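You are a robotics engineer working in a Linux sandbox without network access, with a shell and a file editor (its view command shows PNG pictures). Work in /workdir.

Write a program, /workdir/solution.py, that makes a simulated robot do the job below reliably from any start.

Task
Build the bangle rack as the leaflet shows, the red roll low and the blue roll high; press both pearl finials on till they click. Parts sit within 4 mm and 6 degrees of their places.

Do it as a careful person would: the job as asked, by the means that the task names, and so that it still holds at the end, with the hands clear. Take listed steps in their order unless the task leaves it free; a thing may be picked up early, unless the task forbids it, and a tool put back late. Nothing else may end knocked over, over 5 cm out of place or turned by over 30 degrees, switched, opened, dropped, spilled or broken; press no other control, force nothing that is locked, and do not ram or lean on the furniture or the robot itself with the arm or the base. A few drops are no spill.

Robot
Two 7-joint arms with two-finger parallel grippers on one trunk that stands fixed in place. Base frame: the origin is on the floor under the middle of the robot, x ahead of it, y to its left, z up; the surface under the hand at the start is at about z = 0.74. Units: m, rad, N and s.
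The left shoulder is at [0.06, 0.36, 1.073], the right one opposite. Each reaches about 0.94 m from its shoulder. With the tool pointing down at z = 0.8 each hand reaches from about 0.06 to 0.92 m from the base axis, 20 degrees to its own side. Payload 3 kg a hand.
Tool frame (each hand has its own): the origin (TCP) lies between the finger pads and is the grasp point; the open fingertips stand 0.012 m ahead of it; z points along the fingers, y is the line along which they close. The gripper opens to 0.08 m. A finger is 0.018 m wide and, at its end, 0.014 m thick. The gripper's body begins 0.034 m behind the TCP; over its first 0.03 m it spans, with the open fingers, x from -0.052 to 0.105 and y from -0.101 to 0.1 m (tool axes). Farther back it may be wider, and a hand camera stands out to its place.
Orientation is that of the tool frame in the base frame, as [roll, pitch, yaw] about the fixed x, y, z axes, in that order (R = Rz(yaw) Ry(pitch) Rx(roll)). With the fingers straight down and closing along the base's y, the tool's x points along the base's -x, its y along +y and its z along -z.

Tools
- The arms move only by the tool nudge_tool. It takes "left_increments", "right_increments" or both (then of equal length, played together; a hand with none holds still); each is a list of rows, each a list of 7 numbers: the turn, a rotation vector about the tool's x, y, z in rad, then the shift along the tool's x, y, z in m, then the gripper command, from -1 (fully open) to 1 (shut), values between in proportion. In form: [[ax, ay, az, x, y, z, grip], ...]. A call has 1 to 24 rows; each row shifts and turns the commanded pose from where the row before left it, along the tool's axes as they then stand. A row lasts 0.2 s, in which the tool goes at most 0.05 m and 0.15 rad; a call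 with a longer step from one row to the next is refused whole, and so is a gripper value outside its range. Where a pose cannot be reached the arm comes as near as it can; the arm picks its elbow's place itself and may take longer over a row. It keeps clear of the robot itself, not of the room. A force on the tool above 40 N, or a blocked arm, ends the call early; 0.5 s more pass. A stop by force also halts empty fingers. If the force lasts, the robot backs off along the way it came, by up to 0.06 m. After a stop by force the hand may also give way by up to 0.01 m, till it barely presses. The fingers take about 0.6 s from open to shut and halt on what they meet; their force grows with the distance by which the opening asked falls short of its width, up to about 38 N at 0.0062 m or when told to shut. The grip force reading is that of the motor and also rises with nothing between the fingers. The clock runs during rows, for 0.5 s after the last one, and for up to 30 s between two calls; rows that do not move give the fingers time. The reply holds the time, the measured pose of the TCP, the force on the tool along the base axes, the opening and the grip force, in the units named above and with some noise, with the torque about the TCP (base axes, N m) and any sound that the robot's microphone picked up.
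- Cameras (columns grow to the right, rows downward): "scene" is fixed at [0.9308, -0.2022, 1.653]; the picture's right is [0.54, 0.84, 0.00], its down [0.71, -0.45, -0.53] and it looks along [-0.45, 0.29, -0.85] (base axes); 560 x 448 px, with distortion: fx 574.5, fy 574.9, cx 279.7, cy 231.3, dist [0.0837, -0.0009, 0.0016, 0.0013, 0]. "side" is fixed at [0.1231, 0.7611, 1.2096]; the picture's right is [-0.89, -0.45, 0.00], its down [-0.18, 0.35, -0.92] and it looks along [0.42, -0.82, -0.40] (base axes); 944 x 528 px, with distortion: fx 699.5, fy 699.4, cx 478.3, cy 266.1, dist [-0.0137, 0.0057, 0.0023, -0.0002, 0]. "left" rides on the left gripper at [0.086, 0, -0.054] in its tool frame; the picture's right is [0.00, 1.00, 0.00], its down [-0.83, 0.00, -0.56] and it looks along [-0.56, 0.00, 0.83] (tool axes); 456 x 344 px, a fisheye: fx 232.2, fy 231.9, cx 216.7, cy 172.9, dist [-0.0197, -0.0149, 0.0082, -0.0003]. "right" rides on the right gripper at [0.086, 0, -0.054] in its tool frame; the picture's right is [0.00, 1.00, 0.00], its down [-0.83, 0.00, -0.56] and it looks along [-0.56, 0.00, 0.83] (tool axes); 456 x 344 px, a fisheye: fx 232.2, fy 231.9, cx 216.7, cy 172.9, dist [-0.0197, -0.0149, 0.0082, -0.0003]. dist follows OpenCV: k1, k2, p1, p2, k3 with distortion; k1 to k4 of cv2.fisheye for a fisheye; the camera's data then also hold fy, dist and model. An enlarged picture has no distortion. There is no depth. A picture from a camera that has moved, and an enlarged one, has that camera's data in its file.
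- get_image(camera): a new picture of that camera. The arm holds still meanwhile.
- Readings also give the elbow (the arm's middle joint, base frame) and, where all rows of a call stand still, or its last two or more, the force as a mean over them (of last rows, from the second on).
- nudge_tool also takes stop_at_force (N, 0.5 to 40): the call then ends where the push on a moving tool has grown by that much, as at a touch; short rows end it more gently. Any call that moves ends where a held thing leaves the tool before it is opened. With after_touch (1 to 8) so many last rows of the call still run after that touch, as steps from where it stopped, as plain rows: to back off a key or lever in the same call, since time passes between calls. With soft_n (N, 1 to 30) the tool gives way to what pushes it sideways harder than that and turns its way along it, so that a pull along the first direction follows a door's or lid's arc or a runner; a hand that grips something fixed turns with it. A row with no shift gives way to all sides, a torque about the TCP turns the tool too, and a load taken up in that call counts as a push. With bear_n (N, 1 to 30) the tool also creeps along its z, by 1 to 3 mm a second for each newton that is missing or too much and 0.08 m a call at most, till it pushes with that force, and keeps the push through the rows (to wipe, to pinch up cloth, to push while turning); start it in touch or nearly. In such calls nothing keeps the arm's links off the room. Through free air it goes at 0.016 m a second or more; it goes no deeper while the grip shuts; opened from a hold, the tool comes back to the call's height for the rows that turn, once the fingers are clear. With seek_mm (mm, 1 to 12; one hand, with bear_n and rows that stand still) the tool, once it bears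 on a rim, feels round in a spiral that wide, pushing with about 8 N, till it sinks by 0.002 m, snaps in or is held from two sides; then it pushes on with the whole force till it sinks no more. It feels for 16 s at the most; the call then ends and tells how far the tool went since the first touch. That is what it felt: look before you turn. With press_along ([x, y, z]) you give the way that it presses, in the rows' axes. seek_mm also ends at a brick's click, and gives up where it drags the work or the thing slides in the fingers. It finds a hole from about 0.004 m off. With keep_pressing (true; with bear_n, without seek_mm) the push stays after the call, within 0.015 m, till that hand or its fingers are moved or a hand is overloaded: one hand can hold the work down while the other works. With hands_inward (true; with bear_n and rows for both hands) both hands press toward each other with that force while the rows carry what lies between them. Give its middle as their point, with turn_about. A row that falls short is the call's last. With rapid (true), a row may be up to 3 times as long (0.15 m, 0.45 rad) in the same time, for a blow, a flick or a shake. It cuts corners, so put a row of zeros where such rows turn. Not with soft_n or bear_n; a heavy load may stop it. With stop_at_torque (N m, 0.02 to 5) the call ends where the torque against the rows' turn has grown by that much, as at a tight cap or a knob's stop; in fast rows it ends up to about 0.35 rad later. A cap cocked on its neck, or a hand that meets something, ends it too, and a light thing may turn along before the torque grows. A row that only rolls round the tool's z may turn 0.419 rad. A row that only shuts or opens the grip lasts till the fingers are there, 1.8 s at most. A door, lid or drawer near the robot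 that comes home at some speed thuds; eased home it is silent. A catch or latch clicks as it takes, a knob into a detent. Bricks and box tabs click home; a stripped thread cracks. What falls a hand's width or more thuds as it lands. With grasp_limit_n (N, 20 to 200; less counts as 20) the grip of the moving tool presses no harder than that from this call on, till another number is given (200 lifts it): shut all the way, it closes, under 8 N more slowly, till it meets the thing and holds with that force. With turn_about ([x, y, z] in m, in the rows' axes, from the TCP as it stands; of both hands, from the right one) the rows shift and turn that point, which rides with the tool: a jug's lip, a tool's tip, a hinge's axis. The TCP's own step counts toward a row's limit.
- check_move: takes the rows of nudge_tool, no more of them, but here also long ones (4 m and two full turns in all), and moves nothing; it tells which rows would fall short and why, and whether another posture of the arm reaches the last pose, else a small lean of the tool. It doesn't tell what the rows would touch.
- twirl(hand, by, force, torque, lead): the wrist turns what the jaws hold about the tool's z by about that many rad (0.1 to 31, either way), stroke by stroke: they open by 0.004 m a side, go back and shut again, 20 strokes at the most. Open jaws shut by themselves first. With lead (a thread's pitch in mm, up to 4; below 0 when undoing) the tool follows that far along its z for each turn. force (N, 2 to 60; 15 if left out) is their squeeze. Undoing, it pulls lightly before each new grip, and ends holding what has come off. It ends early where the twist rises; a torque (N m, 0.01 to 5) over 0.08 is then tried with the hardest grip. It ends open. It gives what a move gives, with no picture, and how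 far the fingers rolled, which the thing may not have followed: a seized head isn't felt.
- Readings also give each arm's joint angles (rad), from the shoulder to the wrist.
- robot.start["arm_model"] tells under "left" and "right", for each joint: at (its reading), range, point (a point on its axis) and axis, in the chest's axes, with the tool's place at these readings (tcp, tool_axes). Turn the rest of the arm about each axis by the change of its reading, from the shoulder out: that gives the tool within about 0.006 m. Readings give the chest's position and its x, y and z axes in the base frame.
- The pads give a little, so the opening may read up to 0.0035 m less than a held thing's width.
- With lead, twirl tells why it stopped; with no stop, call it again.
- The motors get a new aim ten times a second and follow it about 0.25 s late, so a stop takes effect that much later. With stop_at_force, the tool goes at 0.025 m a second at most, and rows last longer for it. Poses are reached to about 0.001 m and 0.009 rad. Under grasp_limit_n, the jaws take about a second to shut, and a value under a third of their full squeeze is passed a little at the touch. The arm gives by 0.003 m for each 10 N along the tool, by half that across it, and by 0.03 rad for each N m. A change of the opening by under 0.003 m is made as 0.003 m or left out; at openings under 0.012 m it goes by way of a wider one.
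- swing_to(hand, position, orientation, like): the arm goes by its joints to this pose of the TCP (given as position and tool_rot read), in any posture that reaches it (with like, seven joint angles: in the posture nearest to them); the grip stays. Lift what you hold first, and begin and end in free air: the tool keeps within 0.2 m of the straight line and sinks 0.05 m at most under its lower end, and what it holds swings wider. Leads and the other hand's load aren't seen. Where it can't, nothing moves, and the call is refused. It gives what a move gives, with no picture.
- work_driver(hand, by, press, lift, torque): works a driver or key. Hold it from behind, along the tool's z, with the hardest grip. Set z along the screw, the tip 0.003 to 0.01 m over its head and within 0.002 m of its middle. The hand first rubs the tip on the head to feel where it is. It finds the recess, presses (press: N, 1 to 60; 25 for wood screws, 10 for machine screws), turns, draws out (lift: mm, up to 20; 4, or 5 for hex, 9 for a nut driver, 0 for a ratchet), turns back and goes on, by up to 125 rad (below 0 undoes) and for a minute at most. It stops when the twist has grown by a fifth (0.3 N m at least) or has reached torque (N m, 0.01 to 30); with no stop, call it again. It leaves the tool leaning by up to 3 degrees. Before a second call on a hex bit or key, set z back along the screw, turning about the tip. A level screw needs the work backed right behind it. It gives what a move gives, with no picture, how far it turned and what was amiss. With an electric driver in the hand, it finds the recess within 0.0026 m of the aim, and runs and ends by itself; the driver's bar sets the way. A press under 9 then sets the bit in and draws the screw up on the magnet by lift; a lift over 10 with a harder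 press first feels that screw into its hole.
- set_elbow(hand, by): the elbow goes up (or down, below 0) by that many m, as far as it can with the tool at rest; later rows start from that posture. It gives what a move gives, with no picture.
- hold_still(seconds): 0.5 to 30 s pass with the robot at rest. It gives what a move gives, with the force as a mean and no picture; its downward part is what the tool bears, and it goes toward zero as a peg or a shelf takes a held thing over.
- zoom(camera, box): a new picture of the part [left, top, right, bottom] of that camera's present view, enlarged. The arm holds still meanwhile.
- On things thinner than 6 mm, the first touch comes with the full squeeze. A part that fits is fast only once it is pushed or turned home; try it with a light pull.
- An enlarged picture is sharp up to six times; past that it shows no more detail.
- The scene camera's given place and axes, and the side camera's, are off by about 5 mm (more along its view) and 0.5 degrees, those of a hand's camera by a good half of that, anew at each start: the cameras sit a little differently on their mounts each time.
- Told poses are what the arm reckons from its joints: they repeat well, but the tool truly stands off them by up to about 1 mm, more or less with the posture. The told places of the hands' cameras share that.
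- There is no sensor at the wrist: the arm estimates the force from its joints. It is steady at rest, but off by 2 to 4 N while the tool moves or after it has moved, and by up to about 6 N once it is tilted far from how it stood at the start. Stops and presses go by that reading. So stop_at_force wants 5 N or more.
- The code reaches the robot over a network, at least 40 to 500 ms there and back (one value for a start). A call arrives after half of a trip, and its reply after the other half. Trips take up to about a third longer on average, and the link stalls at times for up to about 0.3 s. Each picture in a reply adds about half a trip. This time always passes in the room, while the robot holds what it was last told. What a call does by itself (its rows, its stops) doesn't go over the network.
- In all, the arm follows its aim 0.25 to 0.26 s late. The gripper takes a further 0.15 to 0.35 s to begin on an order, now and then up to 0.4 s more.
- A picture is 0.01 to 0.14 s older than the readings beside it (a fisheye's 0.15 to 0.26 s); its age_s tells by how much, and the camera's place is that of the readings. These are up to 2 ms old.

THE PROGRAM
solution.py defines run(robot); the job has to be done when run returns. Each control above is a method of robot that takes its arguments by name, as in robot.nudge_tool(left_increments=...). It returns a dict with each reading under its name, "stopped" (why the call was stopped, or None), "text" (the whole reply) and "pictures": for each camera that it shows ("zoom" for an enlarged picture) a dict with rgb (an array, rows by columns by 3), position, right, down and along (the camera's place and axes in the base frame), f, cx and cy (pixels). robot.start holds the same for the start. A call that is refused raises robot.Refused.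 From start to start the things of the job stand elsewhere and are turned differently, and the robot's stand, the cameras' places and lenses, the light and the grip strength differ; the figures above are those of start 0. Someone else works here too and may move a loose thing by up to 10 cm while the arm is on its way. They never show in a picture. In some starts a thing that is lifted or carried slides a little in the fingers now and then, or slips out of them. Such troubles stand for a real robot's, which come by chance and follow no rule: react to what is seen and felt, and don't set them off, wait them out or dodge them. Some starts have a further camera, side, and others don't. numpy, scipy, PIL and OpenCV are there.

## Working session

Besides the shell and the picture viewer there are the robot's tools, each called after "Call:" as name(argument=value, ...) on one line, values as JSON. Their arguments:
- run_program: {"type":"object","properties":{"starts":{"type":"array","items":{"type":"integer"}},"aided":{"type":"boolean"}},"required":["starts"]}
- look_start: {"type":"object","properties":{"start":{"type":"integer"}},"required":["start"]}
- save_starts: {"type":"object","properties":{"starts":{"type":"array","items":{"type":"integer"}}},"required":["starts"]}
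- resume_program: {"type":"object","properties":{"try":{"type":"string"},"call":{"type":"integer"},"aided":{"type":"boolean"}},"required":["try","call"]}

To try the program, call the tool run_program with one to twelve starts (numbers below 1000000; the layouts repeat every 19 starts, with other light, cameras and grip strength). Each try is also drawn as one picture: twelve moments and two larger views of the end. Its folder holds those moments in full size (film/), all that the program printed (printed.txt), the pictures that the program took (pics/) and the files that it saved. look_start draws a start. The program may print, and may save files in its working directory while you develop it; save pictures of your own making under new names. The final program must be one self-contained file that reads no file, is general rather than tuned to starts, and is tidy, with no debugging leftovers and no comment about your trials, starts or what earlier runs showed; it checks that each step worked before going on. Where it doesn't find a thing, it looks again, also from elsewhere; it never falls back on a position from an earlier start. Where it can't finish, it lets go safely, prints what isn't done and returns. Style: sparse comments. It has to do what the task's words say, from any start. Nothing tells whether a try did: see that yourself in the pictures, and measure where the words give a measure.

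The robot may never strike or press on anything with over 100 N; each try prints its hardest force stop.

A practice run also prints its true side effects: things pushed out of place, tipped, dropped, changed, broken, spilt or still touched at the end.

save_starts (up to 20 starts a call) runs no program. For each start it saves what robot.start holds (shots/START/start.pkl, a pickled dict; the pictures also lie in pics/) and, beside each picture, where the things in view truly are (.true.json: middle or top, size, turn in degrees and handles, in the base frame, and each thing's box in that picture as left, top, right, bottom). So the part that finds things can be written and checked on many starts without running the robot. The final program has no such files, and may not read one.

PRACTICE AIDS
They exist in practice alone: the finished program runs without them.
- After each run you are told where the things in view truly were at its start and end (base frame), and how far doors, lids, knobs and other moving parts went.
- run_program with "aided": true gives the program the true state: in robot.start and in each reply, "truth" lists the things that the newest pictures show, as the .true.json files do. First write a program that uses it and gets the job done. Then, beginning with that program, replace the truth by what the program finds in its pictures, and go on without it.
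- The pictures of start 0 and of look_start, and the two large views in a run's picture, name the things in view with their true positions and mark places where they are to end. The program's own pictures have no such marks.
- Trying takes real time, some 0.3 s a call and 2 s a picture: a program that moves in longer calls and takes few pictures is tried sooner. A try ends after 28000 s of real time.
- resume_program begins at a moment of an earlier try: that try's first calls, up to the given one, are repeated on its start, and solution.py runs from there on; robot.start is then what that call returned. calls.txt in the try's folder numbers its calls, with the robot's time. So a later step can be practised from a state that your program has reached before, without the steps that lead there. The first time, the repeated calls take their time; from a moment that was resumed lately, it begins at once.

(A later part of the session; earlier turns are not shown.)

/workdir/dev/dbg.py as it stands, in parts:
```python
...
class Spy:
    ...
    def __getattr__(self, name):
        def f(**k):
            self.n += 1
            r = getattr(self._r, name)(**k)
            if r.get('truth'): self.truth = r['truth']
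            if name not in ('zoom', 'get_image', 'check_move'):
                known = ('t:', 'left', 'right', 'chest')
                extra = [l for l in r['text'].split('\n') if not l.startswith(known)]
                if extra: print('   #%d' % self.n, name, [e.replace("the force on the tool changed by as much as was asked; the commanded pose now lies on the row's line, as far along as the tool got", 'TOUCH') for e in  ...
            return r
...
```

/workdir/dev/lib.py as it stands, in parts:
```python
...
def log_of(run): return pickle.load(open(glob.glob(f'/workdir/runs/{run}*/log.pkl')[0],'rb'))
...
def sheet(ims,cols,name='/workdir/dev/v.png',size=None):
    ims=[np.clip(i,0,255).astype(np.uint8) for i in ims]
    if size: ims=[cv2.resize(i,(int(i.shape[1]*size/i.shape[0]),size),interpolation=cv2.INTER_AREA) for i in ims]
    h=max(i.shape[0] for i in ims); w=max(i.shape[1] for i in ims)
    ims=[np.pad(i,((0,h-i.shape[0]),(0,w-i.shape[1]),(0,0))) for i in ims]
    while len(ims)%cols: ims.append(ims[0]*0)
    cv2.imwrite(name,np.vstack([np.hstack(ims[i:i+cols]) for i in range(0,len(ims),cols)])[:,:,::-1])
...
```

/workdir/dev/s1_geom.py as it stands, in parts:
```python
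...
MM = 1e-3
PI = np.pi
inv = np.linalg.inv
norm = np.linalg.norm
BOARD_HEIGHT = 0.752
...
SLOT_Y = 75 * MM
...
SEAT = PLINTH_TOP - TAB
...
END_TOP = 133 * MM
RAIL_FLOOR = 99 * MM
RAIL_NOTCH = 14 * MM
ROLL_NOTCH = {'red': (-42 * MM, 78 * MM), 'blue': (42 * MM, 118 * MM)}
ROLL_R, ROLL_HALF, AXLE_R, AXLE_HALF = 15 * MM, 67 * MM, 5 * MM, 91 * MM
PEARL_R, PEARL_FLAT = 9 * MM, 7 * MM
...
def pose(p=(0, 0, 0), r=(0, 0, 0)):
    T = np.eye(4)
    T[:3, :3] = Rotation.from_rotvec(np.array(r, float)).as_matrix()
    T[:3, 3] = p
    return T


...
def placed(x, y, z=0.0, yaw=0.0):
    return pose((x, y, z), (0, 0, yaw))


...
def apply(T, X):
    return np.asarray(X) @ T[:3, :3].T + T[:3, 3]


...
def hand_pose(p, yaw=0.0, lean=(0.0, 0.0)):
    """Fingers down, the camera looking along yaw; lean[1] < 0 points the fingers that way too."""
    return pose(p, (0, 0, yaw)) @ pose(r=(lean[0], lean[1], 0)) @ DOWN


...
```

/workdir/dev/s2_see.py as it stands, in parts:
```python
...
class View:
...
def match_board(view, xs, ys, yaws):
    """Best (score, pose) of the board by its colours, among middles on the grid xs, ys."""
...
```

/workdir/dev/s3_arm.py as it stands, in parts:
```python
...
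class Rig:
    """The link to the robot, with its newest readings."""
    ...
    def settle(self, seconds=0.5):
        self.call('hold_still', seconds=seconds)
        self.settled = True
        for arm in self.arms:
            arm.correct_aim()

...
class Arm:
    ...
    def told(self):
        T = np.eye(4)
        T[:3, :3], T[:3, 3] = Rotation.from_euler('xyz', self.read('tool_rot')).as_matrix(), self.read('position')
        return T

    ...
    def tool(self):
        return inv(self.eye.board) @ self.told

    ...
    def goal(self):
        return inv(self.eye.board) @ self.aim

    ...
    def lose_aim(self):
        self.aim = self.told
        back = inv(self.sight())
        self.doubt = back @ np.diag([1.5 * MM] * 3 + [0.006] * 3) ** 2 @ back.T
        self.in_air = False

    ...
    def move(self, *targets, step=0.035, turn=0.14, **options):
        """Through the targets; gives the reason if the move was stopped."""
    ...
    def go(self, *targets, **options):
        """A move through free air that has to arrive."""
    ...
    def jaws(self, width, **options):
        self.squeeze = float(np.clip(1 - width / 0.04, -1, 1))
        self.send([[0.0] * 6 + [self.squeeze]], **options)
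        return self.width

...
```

View /workdir/dev/v.png

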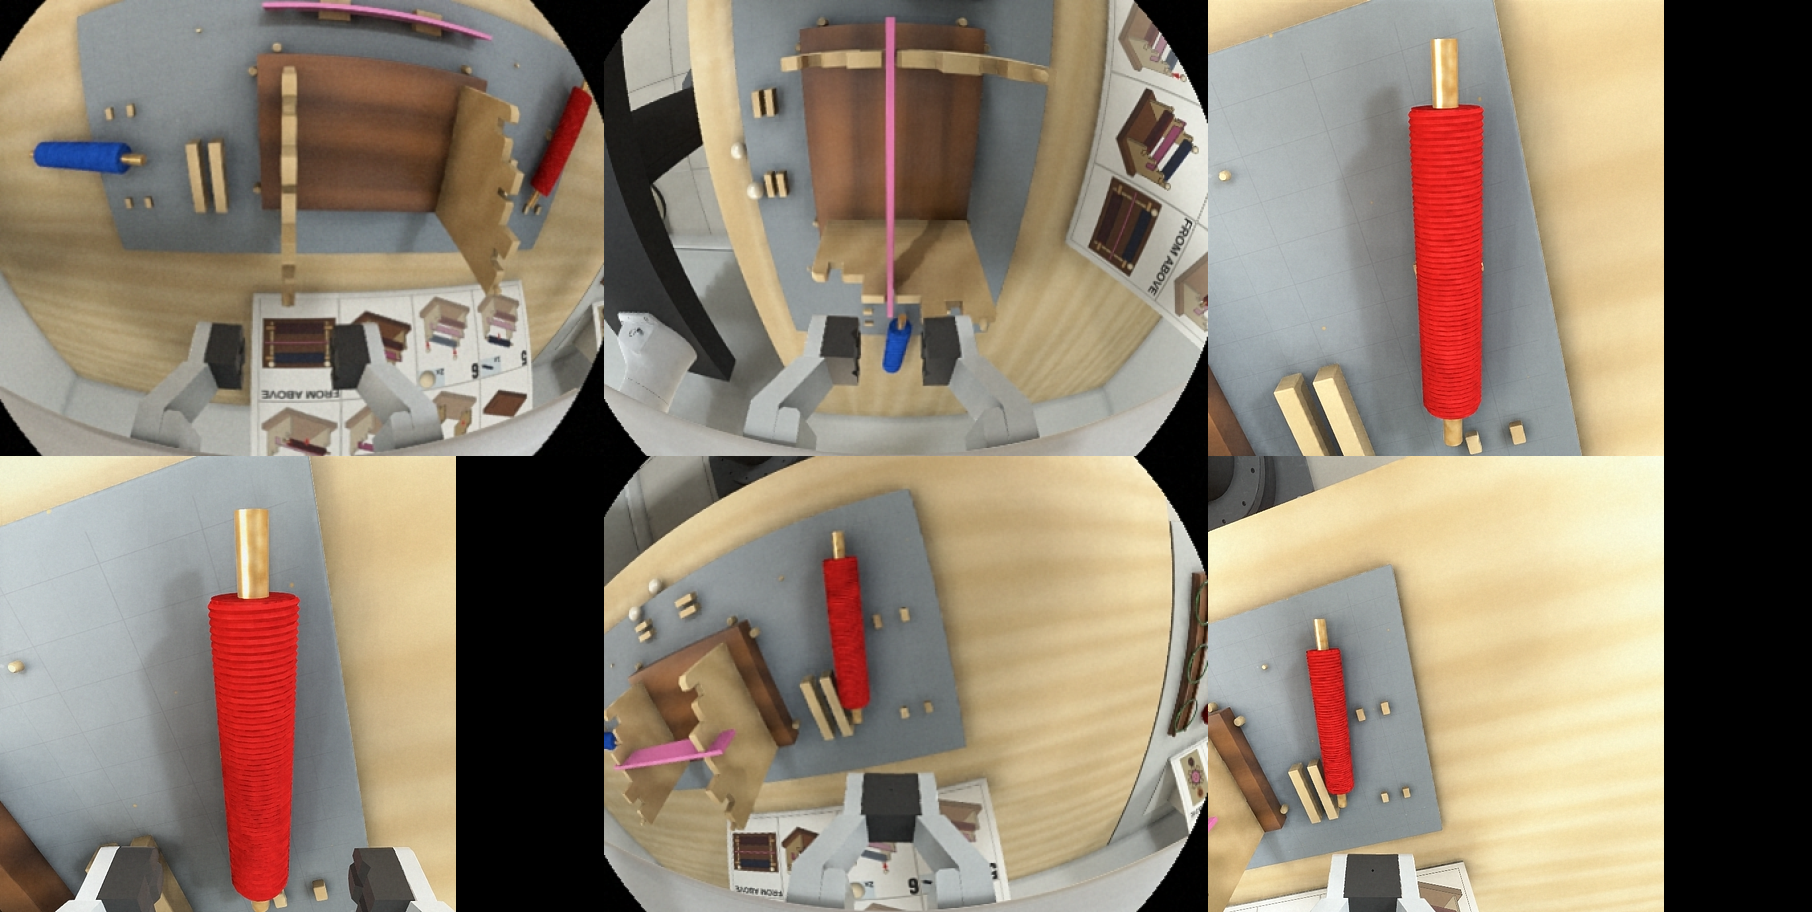

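View /workdir/start0/pics/000_scene.png

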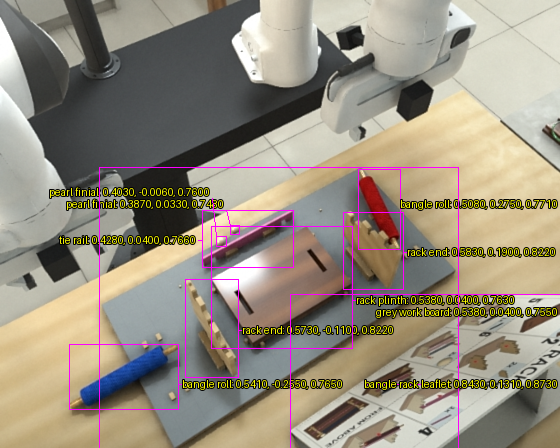

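Call:
run_program(starts=[19,38,57], aided=true)

```text
start 19: the program ran to its end; ended at 313 s after 209 calls; force stops 0; side effects: none; picture: runs/009_start19/film.png
truly, at the start (base frame, m): rack end middle [0.583, 0.19, 0.822], turned -90.0 degrees; rack end middle [0.573, -0.11, 0.822], turned 90.0 degrees; tie rail middle [0.428, 0.04, 0.766], turned -90.0 degrees; bangle roll middle [0.508, 0.275, 0.771], turned -15.0 degrees; bangle roll middle [0.541, -0.255, 0.765], turned -95.0 degrees; pearl finial middle [0.387, 0.033, 0.748], turned 174.0 degrees; pearl finial middle [0.403, -0.006, 0.76], turned -99.0 degrees; bangle rack leaflet middle [0.843, 0.131, 0.873], turned -89.0 degrees; rack plinth middle [0.538, 0.04, 0.763], turned -90.0 degrees; grey work board middle [0.538, 0.04, 0.755], turned -90.0 degrees
truly, at the end (base frame, m): rack end middle [0.544, 0.115, 0.827], turned -90.0 degrees; rack end middle [0.544, -0.035, 0.826], turned -90.0 degrees; tie rail middle [0.539, 0.04, 0.855], turned -90.0 degrees; bangle roll middle [0.496, 0.039, 0.839], turned -90.0 degrees; bangle roll middle [0.567, 0.039, 0.894], turned -93.0 degrees; pearl finial middle [0.655, 0.126, 0.76], turned 15.0 degrees; pearl finial middle [0.599, -0.035, 0.897], turned -109.0 degrees
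 [-0.2  0.1 14.3] w 0.016 36.4
[([64.0, 73.0, 153.0], 156.0, 0), ([-135.0, -46.0, 8.0], -99.0, 0)]
press 167 [ 60.9  71.6 159.1] [ -0. -12.  -3.] F [-0.7  0.7 16.4] w 0.016 36.7
[([64.0, 72.0, 153.0], 156.0, 1), ([-135.0, -46.0, 8.0], -99.0, 0)]
press 168 [ 61.2  71.8 158.9] [ -0. -14.  -5.] F [-1.   0.6 20.6] w 0.016 36.0
[([65.0, 72.0, 153.0], 156.0, 1), ([-135.0, -46.0, 8.0], -99.0, 0)]
press 169 [ 61.1  71.5 158.9] [ -0. -15.  -5.] F [ 0.9  1.  23. ] w 0.016 35.6
[([64.0, 72.0, 153.0], 156.0, 1), ([-135.0, -46.0, 8.0], -99.0, 0)]
press 170 [ 61.4  71.3 158.8] [ -0. -17.  -5.] F [ 0.2  0.7 26.7] w 0.016 35.8
[([65.0, 72.0, 153.0], 156.0, 2), ([-135.0, -46.0, 8.0], -99.0, 0)]
   #172 nudge_tool ['heard: thud']
[([117.0, 86.0, 8.0], 15.0, 143), ([-135.0, -46.0, 8.0], -99.0, 0)]
shut 185 [-136.1  -45.2   13. ] [-1. -1. -3.] F [-0.4  0.2  0.9] w 0.0166 35.3
over 194 [ 59.4 -74.2 161.6] [-1. -1. -3.] F [-0.1 -1.8 -0.4] w 0.0166 35.6
[([117.0, 86.0, 8.0], 15.0, 143), ([60.0, -74.0, 157.0], -101.0, 1)]
   #195 nudge_tool ['stopped in row 1 (right hand): TOUCH']
touch 195 [ 59.7 -74.2 150.7] [-1. -1. -3.] F [-0.4 -0.5  1.4] w 0.0166 35.5
[([117.0, 86.0, 8.0], 15.0, 143), ([61.0, -74.0, 146.0], -101.0, 1)]
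press 196 [ 59.6 -74.4 150.6] [ 1. -3. -3.] F [ 0.5 -0.3  4.5] w 0.0166 35.7
[([117.0, 86.0, 8.0], 15.0, 143), ([61.0, -74.0, 146.0], -101.0, 1)]
press 197 [ 59.9 -73.9 150.5] [ 1. -3. -3.] F [-0.4 -0.3  5.9] w 0.0166 36.2
[([117.0, 86.0, 8.0], 15.0, 143), ([61.0, -74.0, 146.0], -101.0, 1)]
press 198 [ 59.8 -73.9 150.5] [ 1. -4. -3.] F [ 0.  -0.3  7.4] w 0.0166 36.0
[([117.0, 86.0, 8.0], 15.0, 143), ([61.0, -74.0, 146.0], -101.0, 1)]
press 199 [ 60.4 -73.5 150.3] [ 3. -6. -3.] F [-0.6  0.  11.1] w 0.0166 36.2
[([117.0, 86.0, 8.0], 15.0, 143), ([61.0, -73.0, 146.0], -101.0, 1)]
press 200 [ 60.7 -73.5 150.2] [ 5. -6. -3.] F [-1.  -0.1 13. ] w 0.0166 35.9
[([117.0, 86.0, 8.0], 15.0, 143), ([62.0, -73.0, 146.0], -101.0, 1)]
   #201 nudge_tool ['heard: snap']
press 201 [ 60.4 -73.1 148.6] [  5. -10.  -2.] F [-0.9 -1.  14.3] w 0.0164 35.6
[([117.0, 86.0, 8.0], 15.0, 143), ([62.0, -73.0, 145.0], -103.0, 1)]
press 202 [ 60.6 -73.3 148.3] [  5. -10.  -2.] F [-0.9 -0.8 16. ] w 0.0164 35.8
[([117.0, 86.0, 8.0], 15.0, 143), ([62.0, -73.0, 145.0], -105.0, 1)]
press 203 [ 60.7 -73.5 147.7] [  5. -10.  -2.] F [-1.5 -0.6 17. ] w 0.016 35.8
[([117.0, 86.0, 8.0], 15.0, 143), ([62.0, -73.0, 145.0], -109.0, 1)]
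[([117.0, 86.0, 8.0], 15.0, 143), ([61.0, -75.0, 145.0], -109.0, 0)]

start 38: the program crashed; ended at 180 s after 115 calls; force stops 0; side effects: br red is still touched; br rail is still touched; picture: runs/009_start38/film.png
truly, at the start (base frame, m): rack end middle [0.583, 0.19, 0.822], turned -90.0 degrees; rack end middle [0.573, -0.11, 0.822], turned 90.0 degrees; tie rail middle [0.428, 0.04, 0.766], turned -90.0 degrees; bangle roll middle [0.508, 0.275, 0.771], turned -15.0 degrees; bangle roll middle [0.541, -0.255, 0.765], turned -95.0 degrees; pearl finial middle [0.387, 0.033, 0.748], turned 174.0 degrees; pearl finial middle [0.403, -0.006, 0.76], turned -99.0 degrees; bangle rack leaflet middle [0.843, 0.131, 0.873], turned -89.0 degrees; rack plinth middle [0.538, 0.04, 0.763], turned -90.0 degrees; grey work board middle [0.538, 0.04, 0.755], turned -90.0 degrees
truly, at the end (base frame, m): rack end middle [0.543, 0.115, 0.826], turned -90.0 degrees; rack end middle [0.543, -0.035, 0.826], turned -90.0 degrees; tie rail middle [0.539, 0.039, 0.855], turned -90.0 degrees; bangle roll middle [0.496, 0.039, 0.863], turned -88.0 degrees; bangle roll middle [0.544, -0.256, 0.764], turned -95.0 degrees; pearl finial middle [0.387, 0.033, 0.748], turned 174.0 degrees; pearl finial middle [0.403, -0.006, 0.76], turned -99.0 degrees; rack plinth middle [0.538, 0.04, 0.763], turned -90.0 degrees; grey work board middle [0.538, 0.04, 0.755], turned -90.0 degrees; bangle rack leaflet middle [0.843, 0.131, 0.873], turned -89.0 degrees
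   #21 nudge_tool ['stopped in row 1 (left hand): TOUCH']
rise 0.011385491294939404
left board [-0.7  0.6 -0.6] [ 4.  2. -0.] mount [-0.4 -0.9 -8.7] [-2. -0.  2.] share 0.94 med 0.145
   #43 nudge_tool ['stopped in row 1 (right hand): TOUCH']
rise 0.0019730593849132034
right board [0.8 0.3 0.9] [ 2. -5.  0.] mount [-2.7  1.3 -5.6] [-7.  2. -6.] share 0.87 med 0.181
shut 52 [ 50.7 149.3 111.3] [-3. -0.  4.] F [1.2 0.2 0.3] w 0.0075 34.2
over 56 [ 10.3  74.6 138.6] [-3. -0.  4.] F [ 1.6  2.8 -1. ] w 0.0075 34.1
   #57 nudge_tool ['stopped in row 1 (left hand): TOUCH']
in 57 [ 10.4  74.3 115.5] [-3. -0.  4.] F [ 2.   0.2 -1.1] w 0.0075 33.7
[([5.0, 75.0, 74.0], -90.0, 0), ([35.0, -150.0, 70.0], 90.0, 0)]
shut 68 [  29.5 -149.8  110.9] [   -4.    -4. -3140.] F [-0.5  0.   1.5] w 0.0075 34.2
over 73 [  9.7 -75.  137.2] [-3.  2.  4.] F [-0.6 -0.1  0.3] w 0.0075 33.6
   #74 nudge_tool ['stopped in row 1 (right hand): TOUCH']
in 74 [ 10.6 -74.6 114.8] [-0.  2.  4.] F [1.1 0.3 2.3] w 0.0075 34.0
[([5.0, 75.0, 74.0], -90.0, 0), ([5.0, -75.0, 74.0], -90.0, 0)]
shut 85 [-109.6   -0.4   21.3] [   -1.     1. -1569.] F [ 2.6  1.  -2.1] w 0.0036 33.8
over 89 [  0.2  -0.2 142.9] [   -3.     2. -1569.] F [1.8 0.7 0.7] w 0.0036 33.6
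   #90 nudge_tool ['stopped in row 2 (left hand): TOUCH']
in 90 [  0.   -1.3 110.1] [   -3.     2. -1569.] F [ 1.5  1.9 -0.3] w 0.0036 34.1
[([0.0, 0.0, 103.0], -90.0, 0)] [([5.0, 75.0, 74.0], -90.0, 0), ([5.0, -75.0, 74.0], -90.0, 0)]
shut 104 [-29.5 234.7  21. ] [  11.   99. -262.] F [-0.3  2.9 -1. ] w 0.0273 33.7
Traceback (most recent call last):
  File "solution.py", line 751, in run
    a.go(up(S@H,0.1),step=0.02,turn=0.1); a.go(up(S@H,0.022),step=0.02); rig.settle(); st(a,'over'); print(tr(robot,P,'roll'))
                                          ~~~~^^^^^^^^^^^^^^^^^^^^^^^^^
  File "solution.py", line 628, in go
    raise Trouble('the %s hand does not reach its aim' % self.name)
<run_path>.Trouble: the left hand does not reach its aim

start 57: the program crashed; ended at 197 s after 115 calls; force stops 0; side effects: br red is still touched; br rail is still touched; picture: runs/009_start57/film.png
truly, at the start (base frame, m): rack end middle [0.583, 0.19, 0.822], turned -90.0 degrees; rack end middle [0.573, -0.11, 0.822], turned 90.0 degrees; tie rail middle [0.428, 0.04, 0.766], turned -90.0 degrees; bangle roll middle [0.508, 0.275, 0.771], turned -15.0 degrees; bangle roll middle [0.541, -0.255, 0.765], turned -95.0 degrees; pearl finial middle [0.387, 0.033, 0.748], turned 174.0 degrees; pearl finial middle [0.403, -0.006, 0.76], turned -99.0 degrees; bangle rack leaflet middle [0.843, 0.131, 0.873], turned -89.0 degrees; rack plinth middle [0.538, 0.04, 0.763], turned -90.0 degrees; grey work board middle [0.538, 0.04, 0.755], turned -90.0 degrees
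truly, at the end (base frame, m): rack end middle [0.543, 0.115, 0.826], turned -90.0 degrees; rack end middle [0.543, -0.035, 0.826], turned -90.0 degrees; tie rail middle [0.539, 0.039, 0.855], turned -90.0 degrees; bangle roll middle [0.496, 0.039, 0.864], turned -88.0 degrees; bangle roll middle [0.544, -0.256, 0.764], turned -95.0 degrees; pearl finial middle [0.387, 0.033, 0.748], turned 174.0 degrees; pearl finial middle [0.403, -0.006, 0.76], turned -99.0 degrees; rack plinth middle [0.538, 0.04, 0.763], turned -90.0 degrees; grey work board middle [0.538, 0.04, 0.755], turned -90.0 degrees; bangle rack leaflet middle [0.843, 0.131, 0.873], turned -89.0 degrees
   #21 nudge_tool ['stopped in row 1 (left hand): TOUCH']
rise -0.00046633808228505497
left board [-0.3 -0.3  0.6] [3. 1. 1.] mount [3.3 2.1 1. ] [ 1.  3. -1.] share 0.97 med 0.09
   #43 nudge_tool ['stopped in row 1 (right hand): TOUCH']
rise 0.0005697784170224712
right board [-0.1  0.2  1. ] [-0.  1. -0.] mount [-0.   2.3 -4.6] [ 3. -1.  1.] share 0.92 med 0.177
shut 52 [ 49.8 149.7 111.2] [-3. -3.  0.] F [-1.8  0.4  0.3] w 0.0074 39.7
over 56 [ 10.1  74.7 138.4] [-3. -3.  0.] F [-0.8 -1.4 -0.8] w 0.0074 39.9
   #57 nudge_tool ['stopped in row 1 (left hand): TOUCH']
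in 57 [ 10.   74.4 115.2] [-1. -5. -2.] F [-0.7  0.1  0.7] w 0.0074 40.1
[([5.0, 75.0, 74.0], -90.0, 0), ([35.0, -150.0, 70.0], 90.0, 0)]
shut 68 [  29.  -149.2  111.3] [   -6.     1. -3136.] F [-0.6  0.2  1.8] w 0.0074 40.3
over 73 [  8.7 -74.1 137.6] [ 6. -3.  3.] F [-1.3  0.9 -0.8] w 0.0074 39.2
   #74 nudge_tool ['stopped in row 1 (right hand): TOUCH']
in 74 [  8.4 -74.  132.9] [5. 0. 4.] F [-2.  -0.6  0.7] w 0.0074 39.7
[([5.0, 75.0, 74.0], -90.0, 0), ([5.0, -75.0, 74.0], -90.0, 0)]
shut 85 [-109.9    0.1   20.5] [    5.    -4. -1571.] F [-1.   0.   0.9] w 0.0036 39.9
over 89 [  0.   -0.3 143.1] [    1.     0. -1570.] F [-1.  -0.6  0.2] w 0.0036 40.3
   #90 nudge_tool ['stopped in row 2 (left hand): TOUCH']
in 90 [  0.1  -0.9 109.6] [    1.     0. -1570.] F [-0.5 -0.2  0. ] w 0.0036 40.0
[([0.0, 0.0, 103.0], -90.0, 0)] [([5.0, 75.0, 74.0], -90.0, 0), ([5.0, -75.0, 74.0], -90.0, 0)]
shut 104 [-29.8 235.4  20.4] [  14.   98. -258.] F [-0.3 -0.1 -0.7] w 0.0272 39.3
Traceback (most recent call last):
  File "solution.py", line 751, in run
    a.go(up(S@H,0.1),step=0.02,turn=0.1); a.go(up(S@H,0.022),step=0.02); rig.settle(); st(a,'over'); print(tr(robot,P,'roll'))
                                          ~~~~^^^^^^^^^^^^^^^^^^^^^^^^^
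  File "solution.py", line 628, in go
    raise Trouble('the %s hand does not reach its aim' % self.name)
<run_path>.Trouble: the left hand does not reach its aim
```

```bash
cd /workdir; cat runs/009_start19/printed.txt | head -60; cd dev; cat > t6.py <<'E'
from lib import *
L=log_of('009_start19')
for i,l in enumerate(L): print(i,l['n'],l['cam'],l['picture']['rgb'].shape,end=' | ')
sheet([l['picture']['rgb'] for l in L[17:]],6,size=300)
E
python3 t6.py
```

```text
   #21 nudge_tool ['stopped in row 1 (left hand): TOUCH']
rise 0.0002592034330463239
left board [-0.7  0.3  0.5] [-0.  3.  2.] mount [ 2.4  0.1 -2.9] [-8.  6. -4.] share 0.96 med 0.13
   #43 nudge_tool ['stopped in row 1 (right hand): TOUCH']
rise 0.0005244536932405286
right board [-0.2  0.   0.1] [0. 1. 1.] mount [ 1.7 -0.3 -4.9] [-1. -4.  1.] share 0.93 med 0.14
shut 52 [ 50.8 150.  111. ] [ 2. -3. -1.] F [ 0.1 -0.4  2.2] w 0.0076 36.0
over 56 [ 10.4  75.2 137.9] [ 2. -3. -1.] F [ 1.6 -0.8  3.6] w 0.0076 36.3
   #57 nudge_tool ['stopped in row 1 (left hand): TOUCH']
in 57 [ 10.7  74.5 114.7] [ 2. -3. -1.] F [0.4 0.6 2.1] w 0.0076 36.6
[([5.0, 75.0, 74.0], -90.0, 0), ([35.0, -150.0, 70.0], 90.0, 0)]
shut 68 [  29.8 -149.3  110.6] [   2.   -2. 3140.] F [0.1 0.1 0.9] w 0.0076 36.2
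over 73 [  8.7 -74.7 137.7] [1. 2. 2.] F [ 1.  -0.5 -0.2] w 0.0076 36.1
   #74 nudge_tool ['stopped in row 1 (right hand): TOUCH']
in 74 [  9.7 -73.9 132.9] [1. 1. 2.] F [ 0.  -0.1  0.7] w 0.0076 36.0
[([5.0, 75.0, 74.0], -90.0, 0), ([5.0, -75.0, 74.0], -90.0, 0)]
shut 85 [-109.6    0.5   20.9] [    3.    -3. -1570.] F [ 0.1 -0.3  2.7] w 0.0036 35.7
over 89 [ -0.4   0.2 143.1] [    1.    -4. -1572.] F [-0.6 -0.2  0.3] w 0.0036 36.0
   #90 nudge_tool ['stopped in row 2 (left hand): TOUCH']
in 90 [ -0.5  -0.2 110.1] [    1.    -4. -1570.] F [-1.1  0.3  1.6] w 0.0036 36.2
[([0.0, 0.0, 103.0], -90.0, 0)] [([5.0, 75.0, 74.0], -90.0, 0), ([5.0, -75.0, 74.0], -90.0, 0)]
shut 104 [-30.2 235.   20.6] [  14.  101. -263.] F [0.5 0.7 2.1] w 0.0274 35.7
over 113 [-40.9  -1.1 113.6] [ -302.   307. -1553.] F [-4.3 -0.5 17.1] w 0.0272 35.8
[([-42.0, -2.0, 112.0], -90.0, 14), ([6.0, -296.0, 12.0], -95.0, 15)]
   #115 nudge_tool ['stopped in row 1 (left hand): TOUCH']
in 115 [-40.5  -1.5 113.1] [ -292.   296. -1551.] F [-1.8  0.2  4.9] w 0.0272 36.1
[([-33.0, -1.0, 99.0], -90.0, 18), ([6.0, -296.0, 12.0], -95.0, 15)]
shut 129 [   2.9 -294.2   15.3] [ 116. -127. 1477.] F [ 0.3 -0.3  1.5] w 0.0272 35.1
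over 136 [ 42.4   0.3 152.8] [  84.   74. 1565.] F [0.6 0.3 0.7] w 0.0272 36.2
[([-33.0, -1.0, 99.0], -90.0, 18), ([42.0, -1.0, 150.0], -90.0, 17)]
   #138 nudge_tool ['stopped in row 1 (right hand): TOUCH']
in 138 [ 43.    0.7 148. ] [  84.   74. 1563.] F [1.2 0.7 0.8] w 0.0272 35.3
[([-33.0, 0.0, 99.0], -90.0, 18), ([42.0, 0.0, 146.0], -90.0, 18)]
shut 152 [-151.2   -7.4    1.3] [ 4. -3. -4.] F [-0.8  0.6  2.7] w 0.0167 35.9
over 161 [ 59.8  73.4 163. ] [ 1. -6. -3.] F [1.7 0.4 0.8] w 0.016 35.7
[([63.0, 74.0, 157.0], 156.0, 0), ([-135.0, -46.0, 8.0], -99.0, 0)]
   #162 nudge_tool ['stopped in row 1 (left hand): TOUCH']
touch 162 [ 60.1  73.  159.2] [ 1. -6. -3.] F [ 1.1 -0.2  1.3] w 0.016 36.0
[([63.0, 73.0, 153.0], 156.0, 0), ([-135.0, -46.0, 8.0], -99.0, 0)]
press 163 [ 60.2  72.9 159.2] [ 1. -6. -3.] F [1.1 0.  3.3] w 0.016 36.2
[([63.0, 73.0, 153.0], 156.0, 0), ([-135.0, -46.0, 8.0], -99.0, 0)]
press 164 [ 60.2  73.3 159.2] [ 1. -8. -3.] F [ 1.3 -0.6  7.6] w 0.016 35.5
[([63.0, 74.0, 153.0], 156.0, 0), ([-135.0, -46.0, 8.0], -99.0, 0)]
press 165 [ 60.4  72.5 159.2] [ 1. -8. -3.] F [-0.2  0.  10.2] w 0.016 36.2
[([64.0, 73.0, 153.0], 156.0, 0), ([-135.0, -46.0, 8.0], -99.0, 0)]
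press 166 [ 60.6  72.1 159.1] [ -0. -10.  -5.] F [-0.2  0.1 14.3] w 0.016 36.4
[([64.0, 73.0, 153.0], 156.0, 0), ([-135.0, -46.0, 8.0], -99.0, 0)]
press 167 [ 60.9  71.6 159.1] [ -0. -12.  -3.] F [-0.7  0.7 16.4] w 0.016 36.7
[([64.0, 72.0, 153.0], 156.0, 1), ([-135.0, -46.0, 8.0], -99.0, 0)]
press 168 [ 61.2  71.8 158.9] [ -0. -14.  -5.] F [-1.   0.6 20.6] w 0.016 36.0
[([65.0, 72.0, 153.0], 156.0, 1), ([-135.0, -46.0, 8.0], -99.0, 0)]
press 169 [ 61.1  71.5 158.9] [ -0. -15.  -5.] F [ 0.9  1.  23. ] w 0.016 35.6
[([64.0, 72.0, 153.0], 156.0, 1), ([-135.0, -46.0, 8.0], -99.0, 0)]
press 170 [ 61.4  71.3 158.8] [ -0. -17.  -5.] F [ 0.2  0.7 26.7] w 0.016 35.8
[([65.0, 72.0, 153.0], 156.0, 2), ([-135.0, -46.0, 8.0], -99.0, 0)]
   #172 nudge_tool ['heard: thud']
[([117.0, 86.0, 8.0], 15.0, 143), ([-135.0, -46.0, 8.0], -99.0, 0)]
shut 185 [-136.1  -45.2   13. ] [-1. -1. -3.] F [-0.4  0.2  0.9] w 0.0166 35.3
over 194 [ 59.4 -74.2 161.6] [-1. -1. -3.] F [-0.1 -1.8 -0.4] w 0.0166 35.6
[([117.0, 86.0, 8.0], 15.0, 143), ([60.0, -74.0, 157.0], -101.0, 1)]
0 5 left (344, 456, 3) | 1 6 left (456, 456, 3) | 2 9 left (456, 456, 3) | 3 12 left (456, 456, 3) | 4 15 left (456, 456, 3) | 5 18 left (456, 456, 3) | 6 27 right (344, 456, 3) | 7 28 right (456, 456, 3) | 8 31 right (456, 456, 3) | 9 34 right (456, 456, 3) | 10 37 right (456, 456, 3) | 11 40 right (456, 456, 3) | 12 61 left (344, 456, 3) | 13 78 right (344, 456, 3) | 14 94 left (344, 456, 3) | 15 99 left (456, 456, 3) | 16 102 left (456, 456, 3) | 17 107 left (344, 456, 3) | 18 108 left (456, 456, 3) | 19 114 left (344, 456, 3) | 20 119 left (344, 456, 3) | 21 124 right (456, 456, 3) | 22 127 right (456, 456, 3) | 23 132 right (344, 456, 3) | 24 133 right (456, 456, 3) | 25 137 right (344, 456, 3) | 26 142 right (344, 456, 3) |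 27 148 left (456, 456, 3) | 28 151 left (456, 456, 3) | 29 154 left (456, 456, 3) | 30 157 left (456, 456, 3) | 31 161 left (456, 456, 3) | 32 175 left (456, 456, 3) | 33 181 right (456, 456, 3) | 34 184 right (456, 456, 3) | 35 187 right (456, 456, 3) | 36 190 right (456, 456, 3) | 37 194 right (456, 456, 3) | 38 208 right (456, 456, 3) | 
```

View /workdir/dev/v.png

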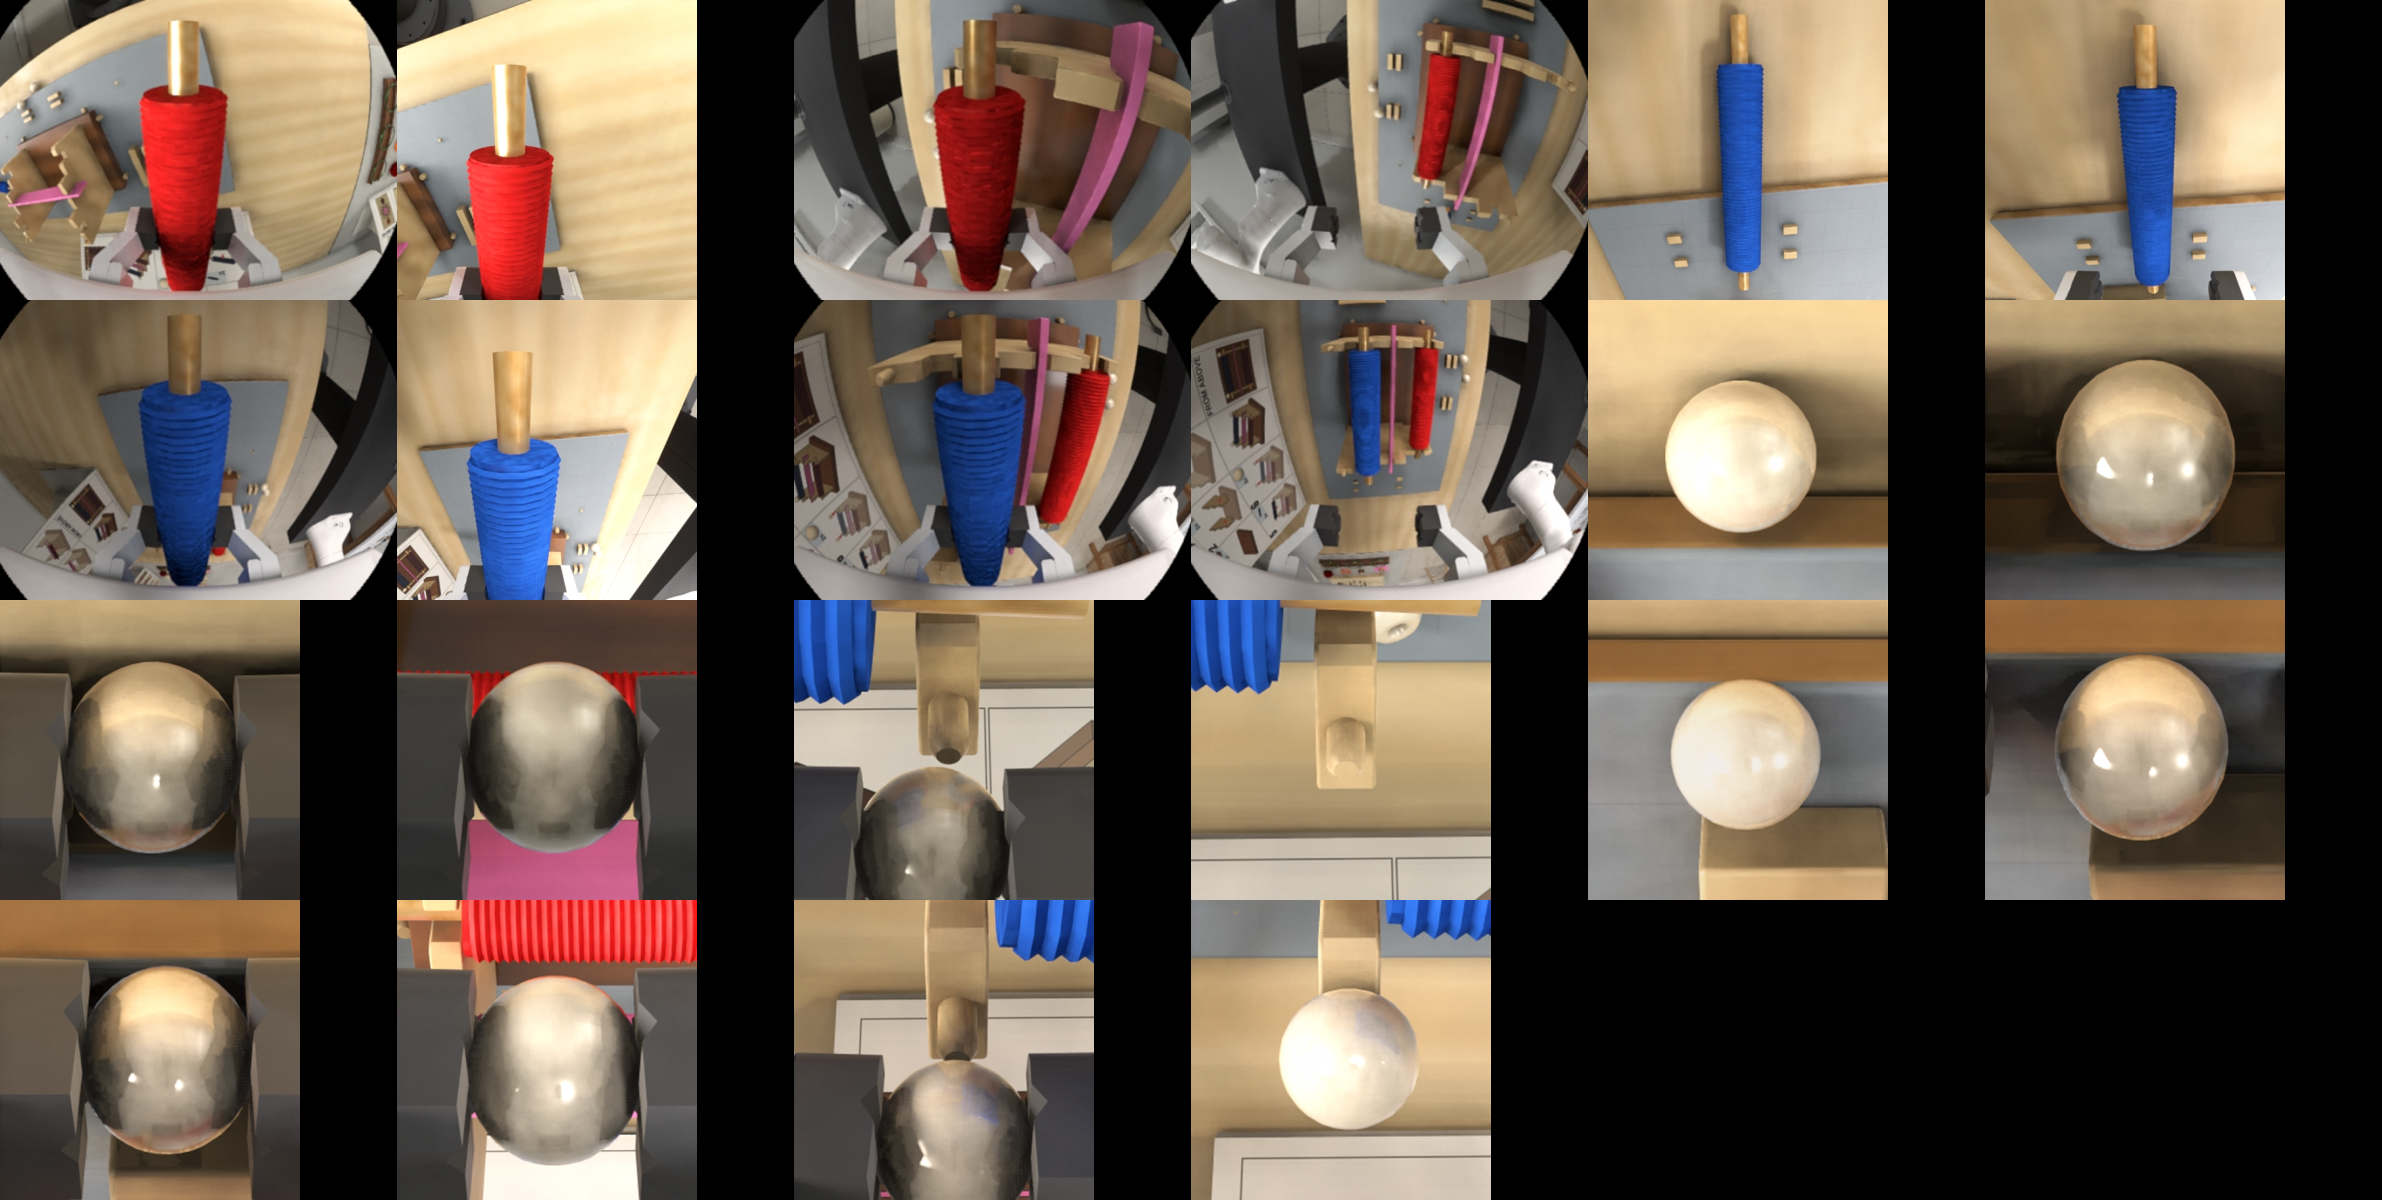

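View /workdir/runs/009_start38/film.png

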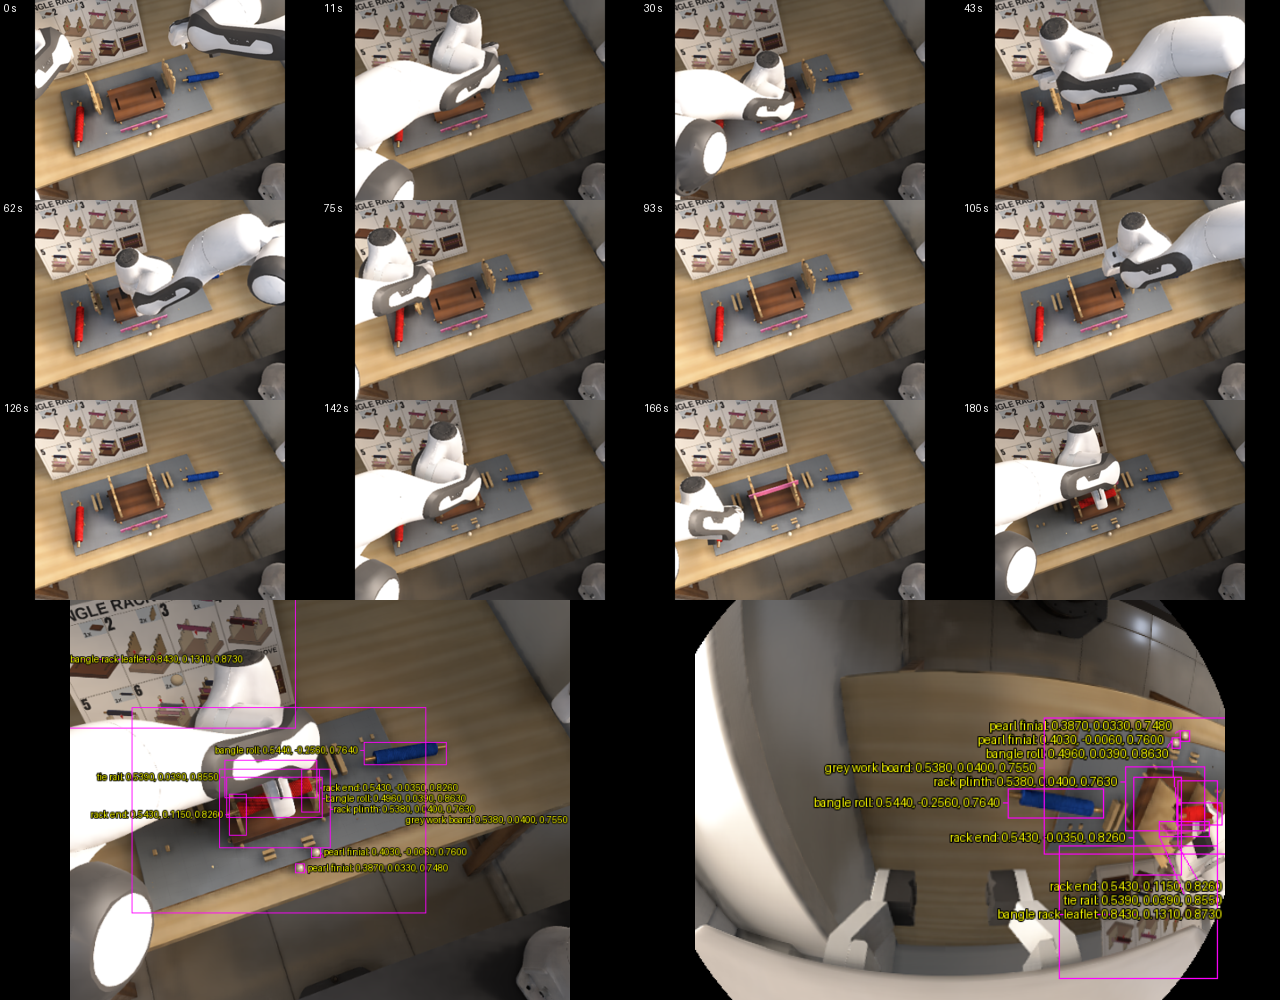

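```bash
cd /workdir/dev; cat >> dbg.py <<'E'
_out = []
def note(*a):
    _out.append(' '.join(str(x) for x in a))
def save_notes():
    open('notes.txt', 'w').write('\n'.join(_out) + '\n')
E
sed -i "s/if extra: print('   #%d'/if extra: note('   #%d'/" dbg.py
sed -i "/print('rise'/d" s3_arm.py
cat > e6.py <<'E'
def find_board(rig):
    e=rig.scene; e.board=placed(0,0,BOARD_HEIGHT); v=View(e,e.first)
    sc,T=match_board(v,np.arange(0.3,0.8,0.004),np.arange(-0.3,0.3,0.004),np.radians(np.arange(-40,41,4)))
    e.board=e.board@T
    for a in rig.arms: a.eye.board=e.board.copy()
def park(a):
    a.go(up(a.goal,max(0,0.22-a.goal[2,3])),inv(a.eye.board)@hand_pose((0.38,0.45*a.side,1.07)))
up=raised
def tr(robot,P,name):
    return [(np.round((np.array(t['centre'])-P)*1e3).tolist(),t['yaw'],t['tilt']) for t in robot.truth if name in t['name']]
def run(robot):
  np.set_printoptions(suppress=True)
  try:
    robot=Spy(robot); rig=Rig(robot)
    P=np.array([t for t in robot.truth if t['name']=='rack plinth'][0]['centre'])-[0,0,0.011]
    for e in [rig.scene]+[a.eye for a in rig.arms]: e.board=pose(P)
    rolls=tr(robot,P,'roll'); fins=tr(robot,P,'finial')
    def held(a,tag,name):
        ts=[t for t in robot.truth if name in t['name']]
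        if not ts: note(tag,'no truth'); return
        t=min(ts,key=lambda t:norm(np.array(t['centre'])-a.told[:3,3]))
        note(tag,robot.n,'t',rig.state['t'],'z',round(a.tool[2,3]*1e3),'inhand',np.round(apply(inv(a.told),t['centre'])*1e3,1),t['yaw'],t['tilt'],'w',a.width)
    for a in rig.arms: park(a)
    robot.get_image(camera='scene')
    L,R=rig.arms
    def job(a,name,G,S,w,lift,hover,press=False):
        try:
            a.jaws(w); a.go(up(G,0.2)); held(a,name+' high',name); a.go(up(G,0.035)); held(a,name+' near',name); rig.settle(); held(a,name+' near',name)
            a.move(G,stop_at_force=6); a.jaws(0); held(a,name+' shut',name)
            a.go(up(G,0.03),step=0.02); held(a,name+' lift',name)
            a.go(up(G,lift),step=0.02); held(a,name+' lift',name)
            a.go(up(S,max(hover+0.01,G[2,3]+lift-S[2,3])),step=0.02,turn=0.1); held(a,name+' carry',name)
            a.go(up(S,hover),step=0.02); rig.settle(); held(a,name+' over',name)
            a.move(up(S,-0.006),stop_at_force=10); held(a,name+' in',name)
            if press: a.move(up(S,-0.01),stop_at_force=22); held(a,name+' in',name)
            a.jaws(w if name!='roll' else 0.04); a.go(a.goal@pose((0,0,-0.05)))
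        except Trouble as e:
            note('TROUBLE',name,e); held(a,'lost',name); a.lose_aim(); a.jaws(w)
        park(a); note(tr(robot,P,name))
    H=hand_pose((0.010,0,0.111))
    job(L,'end',placed(0.04,0.15)@H,placed(0,SLOT_Y,SEAT)@H,0.03,0.05,0.023)
    job(R,'end',placed(0.04,-0.15,0,PI)@H,placed(0,-SLOT_Y,SEAT)@H,0.03,0.05,0.023)
    H=hand_pose((0,0,0.021))
    job(L,'rail',placed(-0.11,0,0,-PI/2)@H,placed(0,0,SEAT+RAIL_FLOOR-RAIL_NOTCH,-PI/2)@H,0.02,0.14,0.033)
    for a,col,(c,yaw,_) in zip((L,R),('red','blue'),sorted(rolls,key=lambda r:-r[0][1])):
        c=np.array(c)*MM; yaw=np.radians(yaw)
        if a is R: yaw+=PI
        E=placed(*c,yaw)@pose(r=(0,0.1 if a is L else 0.1,0)); H=hand_pose((0,0,0.002))
        x,z=ROLL_NOTCH[col]; S=placed(x,0,SEAT+z+AXLE_R,-PI/2*a.side)@pose(r=((0.4 if col=='red' else 0.0)*a.side,0,0))
        job(a,'roll',E@H,S@H,0.055,0.17,0.022)
    for a,(c,_,_) in zip((L,R),sorted(fins,key=lambda r:-r[0][1])):
        c=np.array(c)*MM-[0,0,MM]
        job(a,'finial',hand_pose(c+[0,0,0.0055],0),hand_pose(np.array([0.06,SLOT_Y*a.side,SEAT+END_TOP+PEARL_FLAT+0.0055]),0),0.034,0.18,0.012,True)
  finally:
    save_notes()
E
cat s1_geom.py s2_see.py s3_arm.py dbg.py e6.py > ../solution.py
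```

```text
(no output)
```

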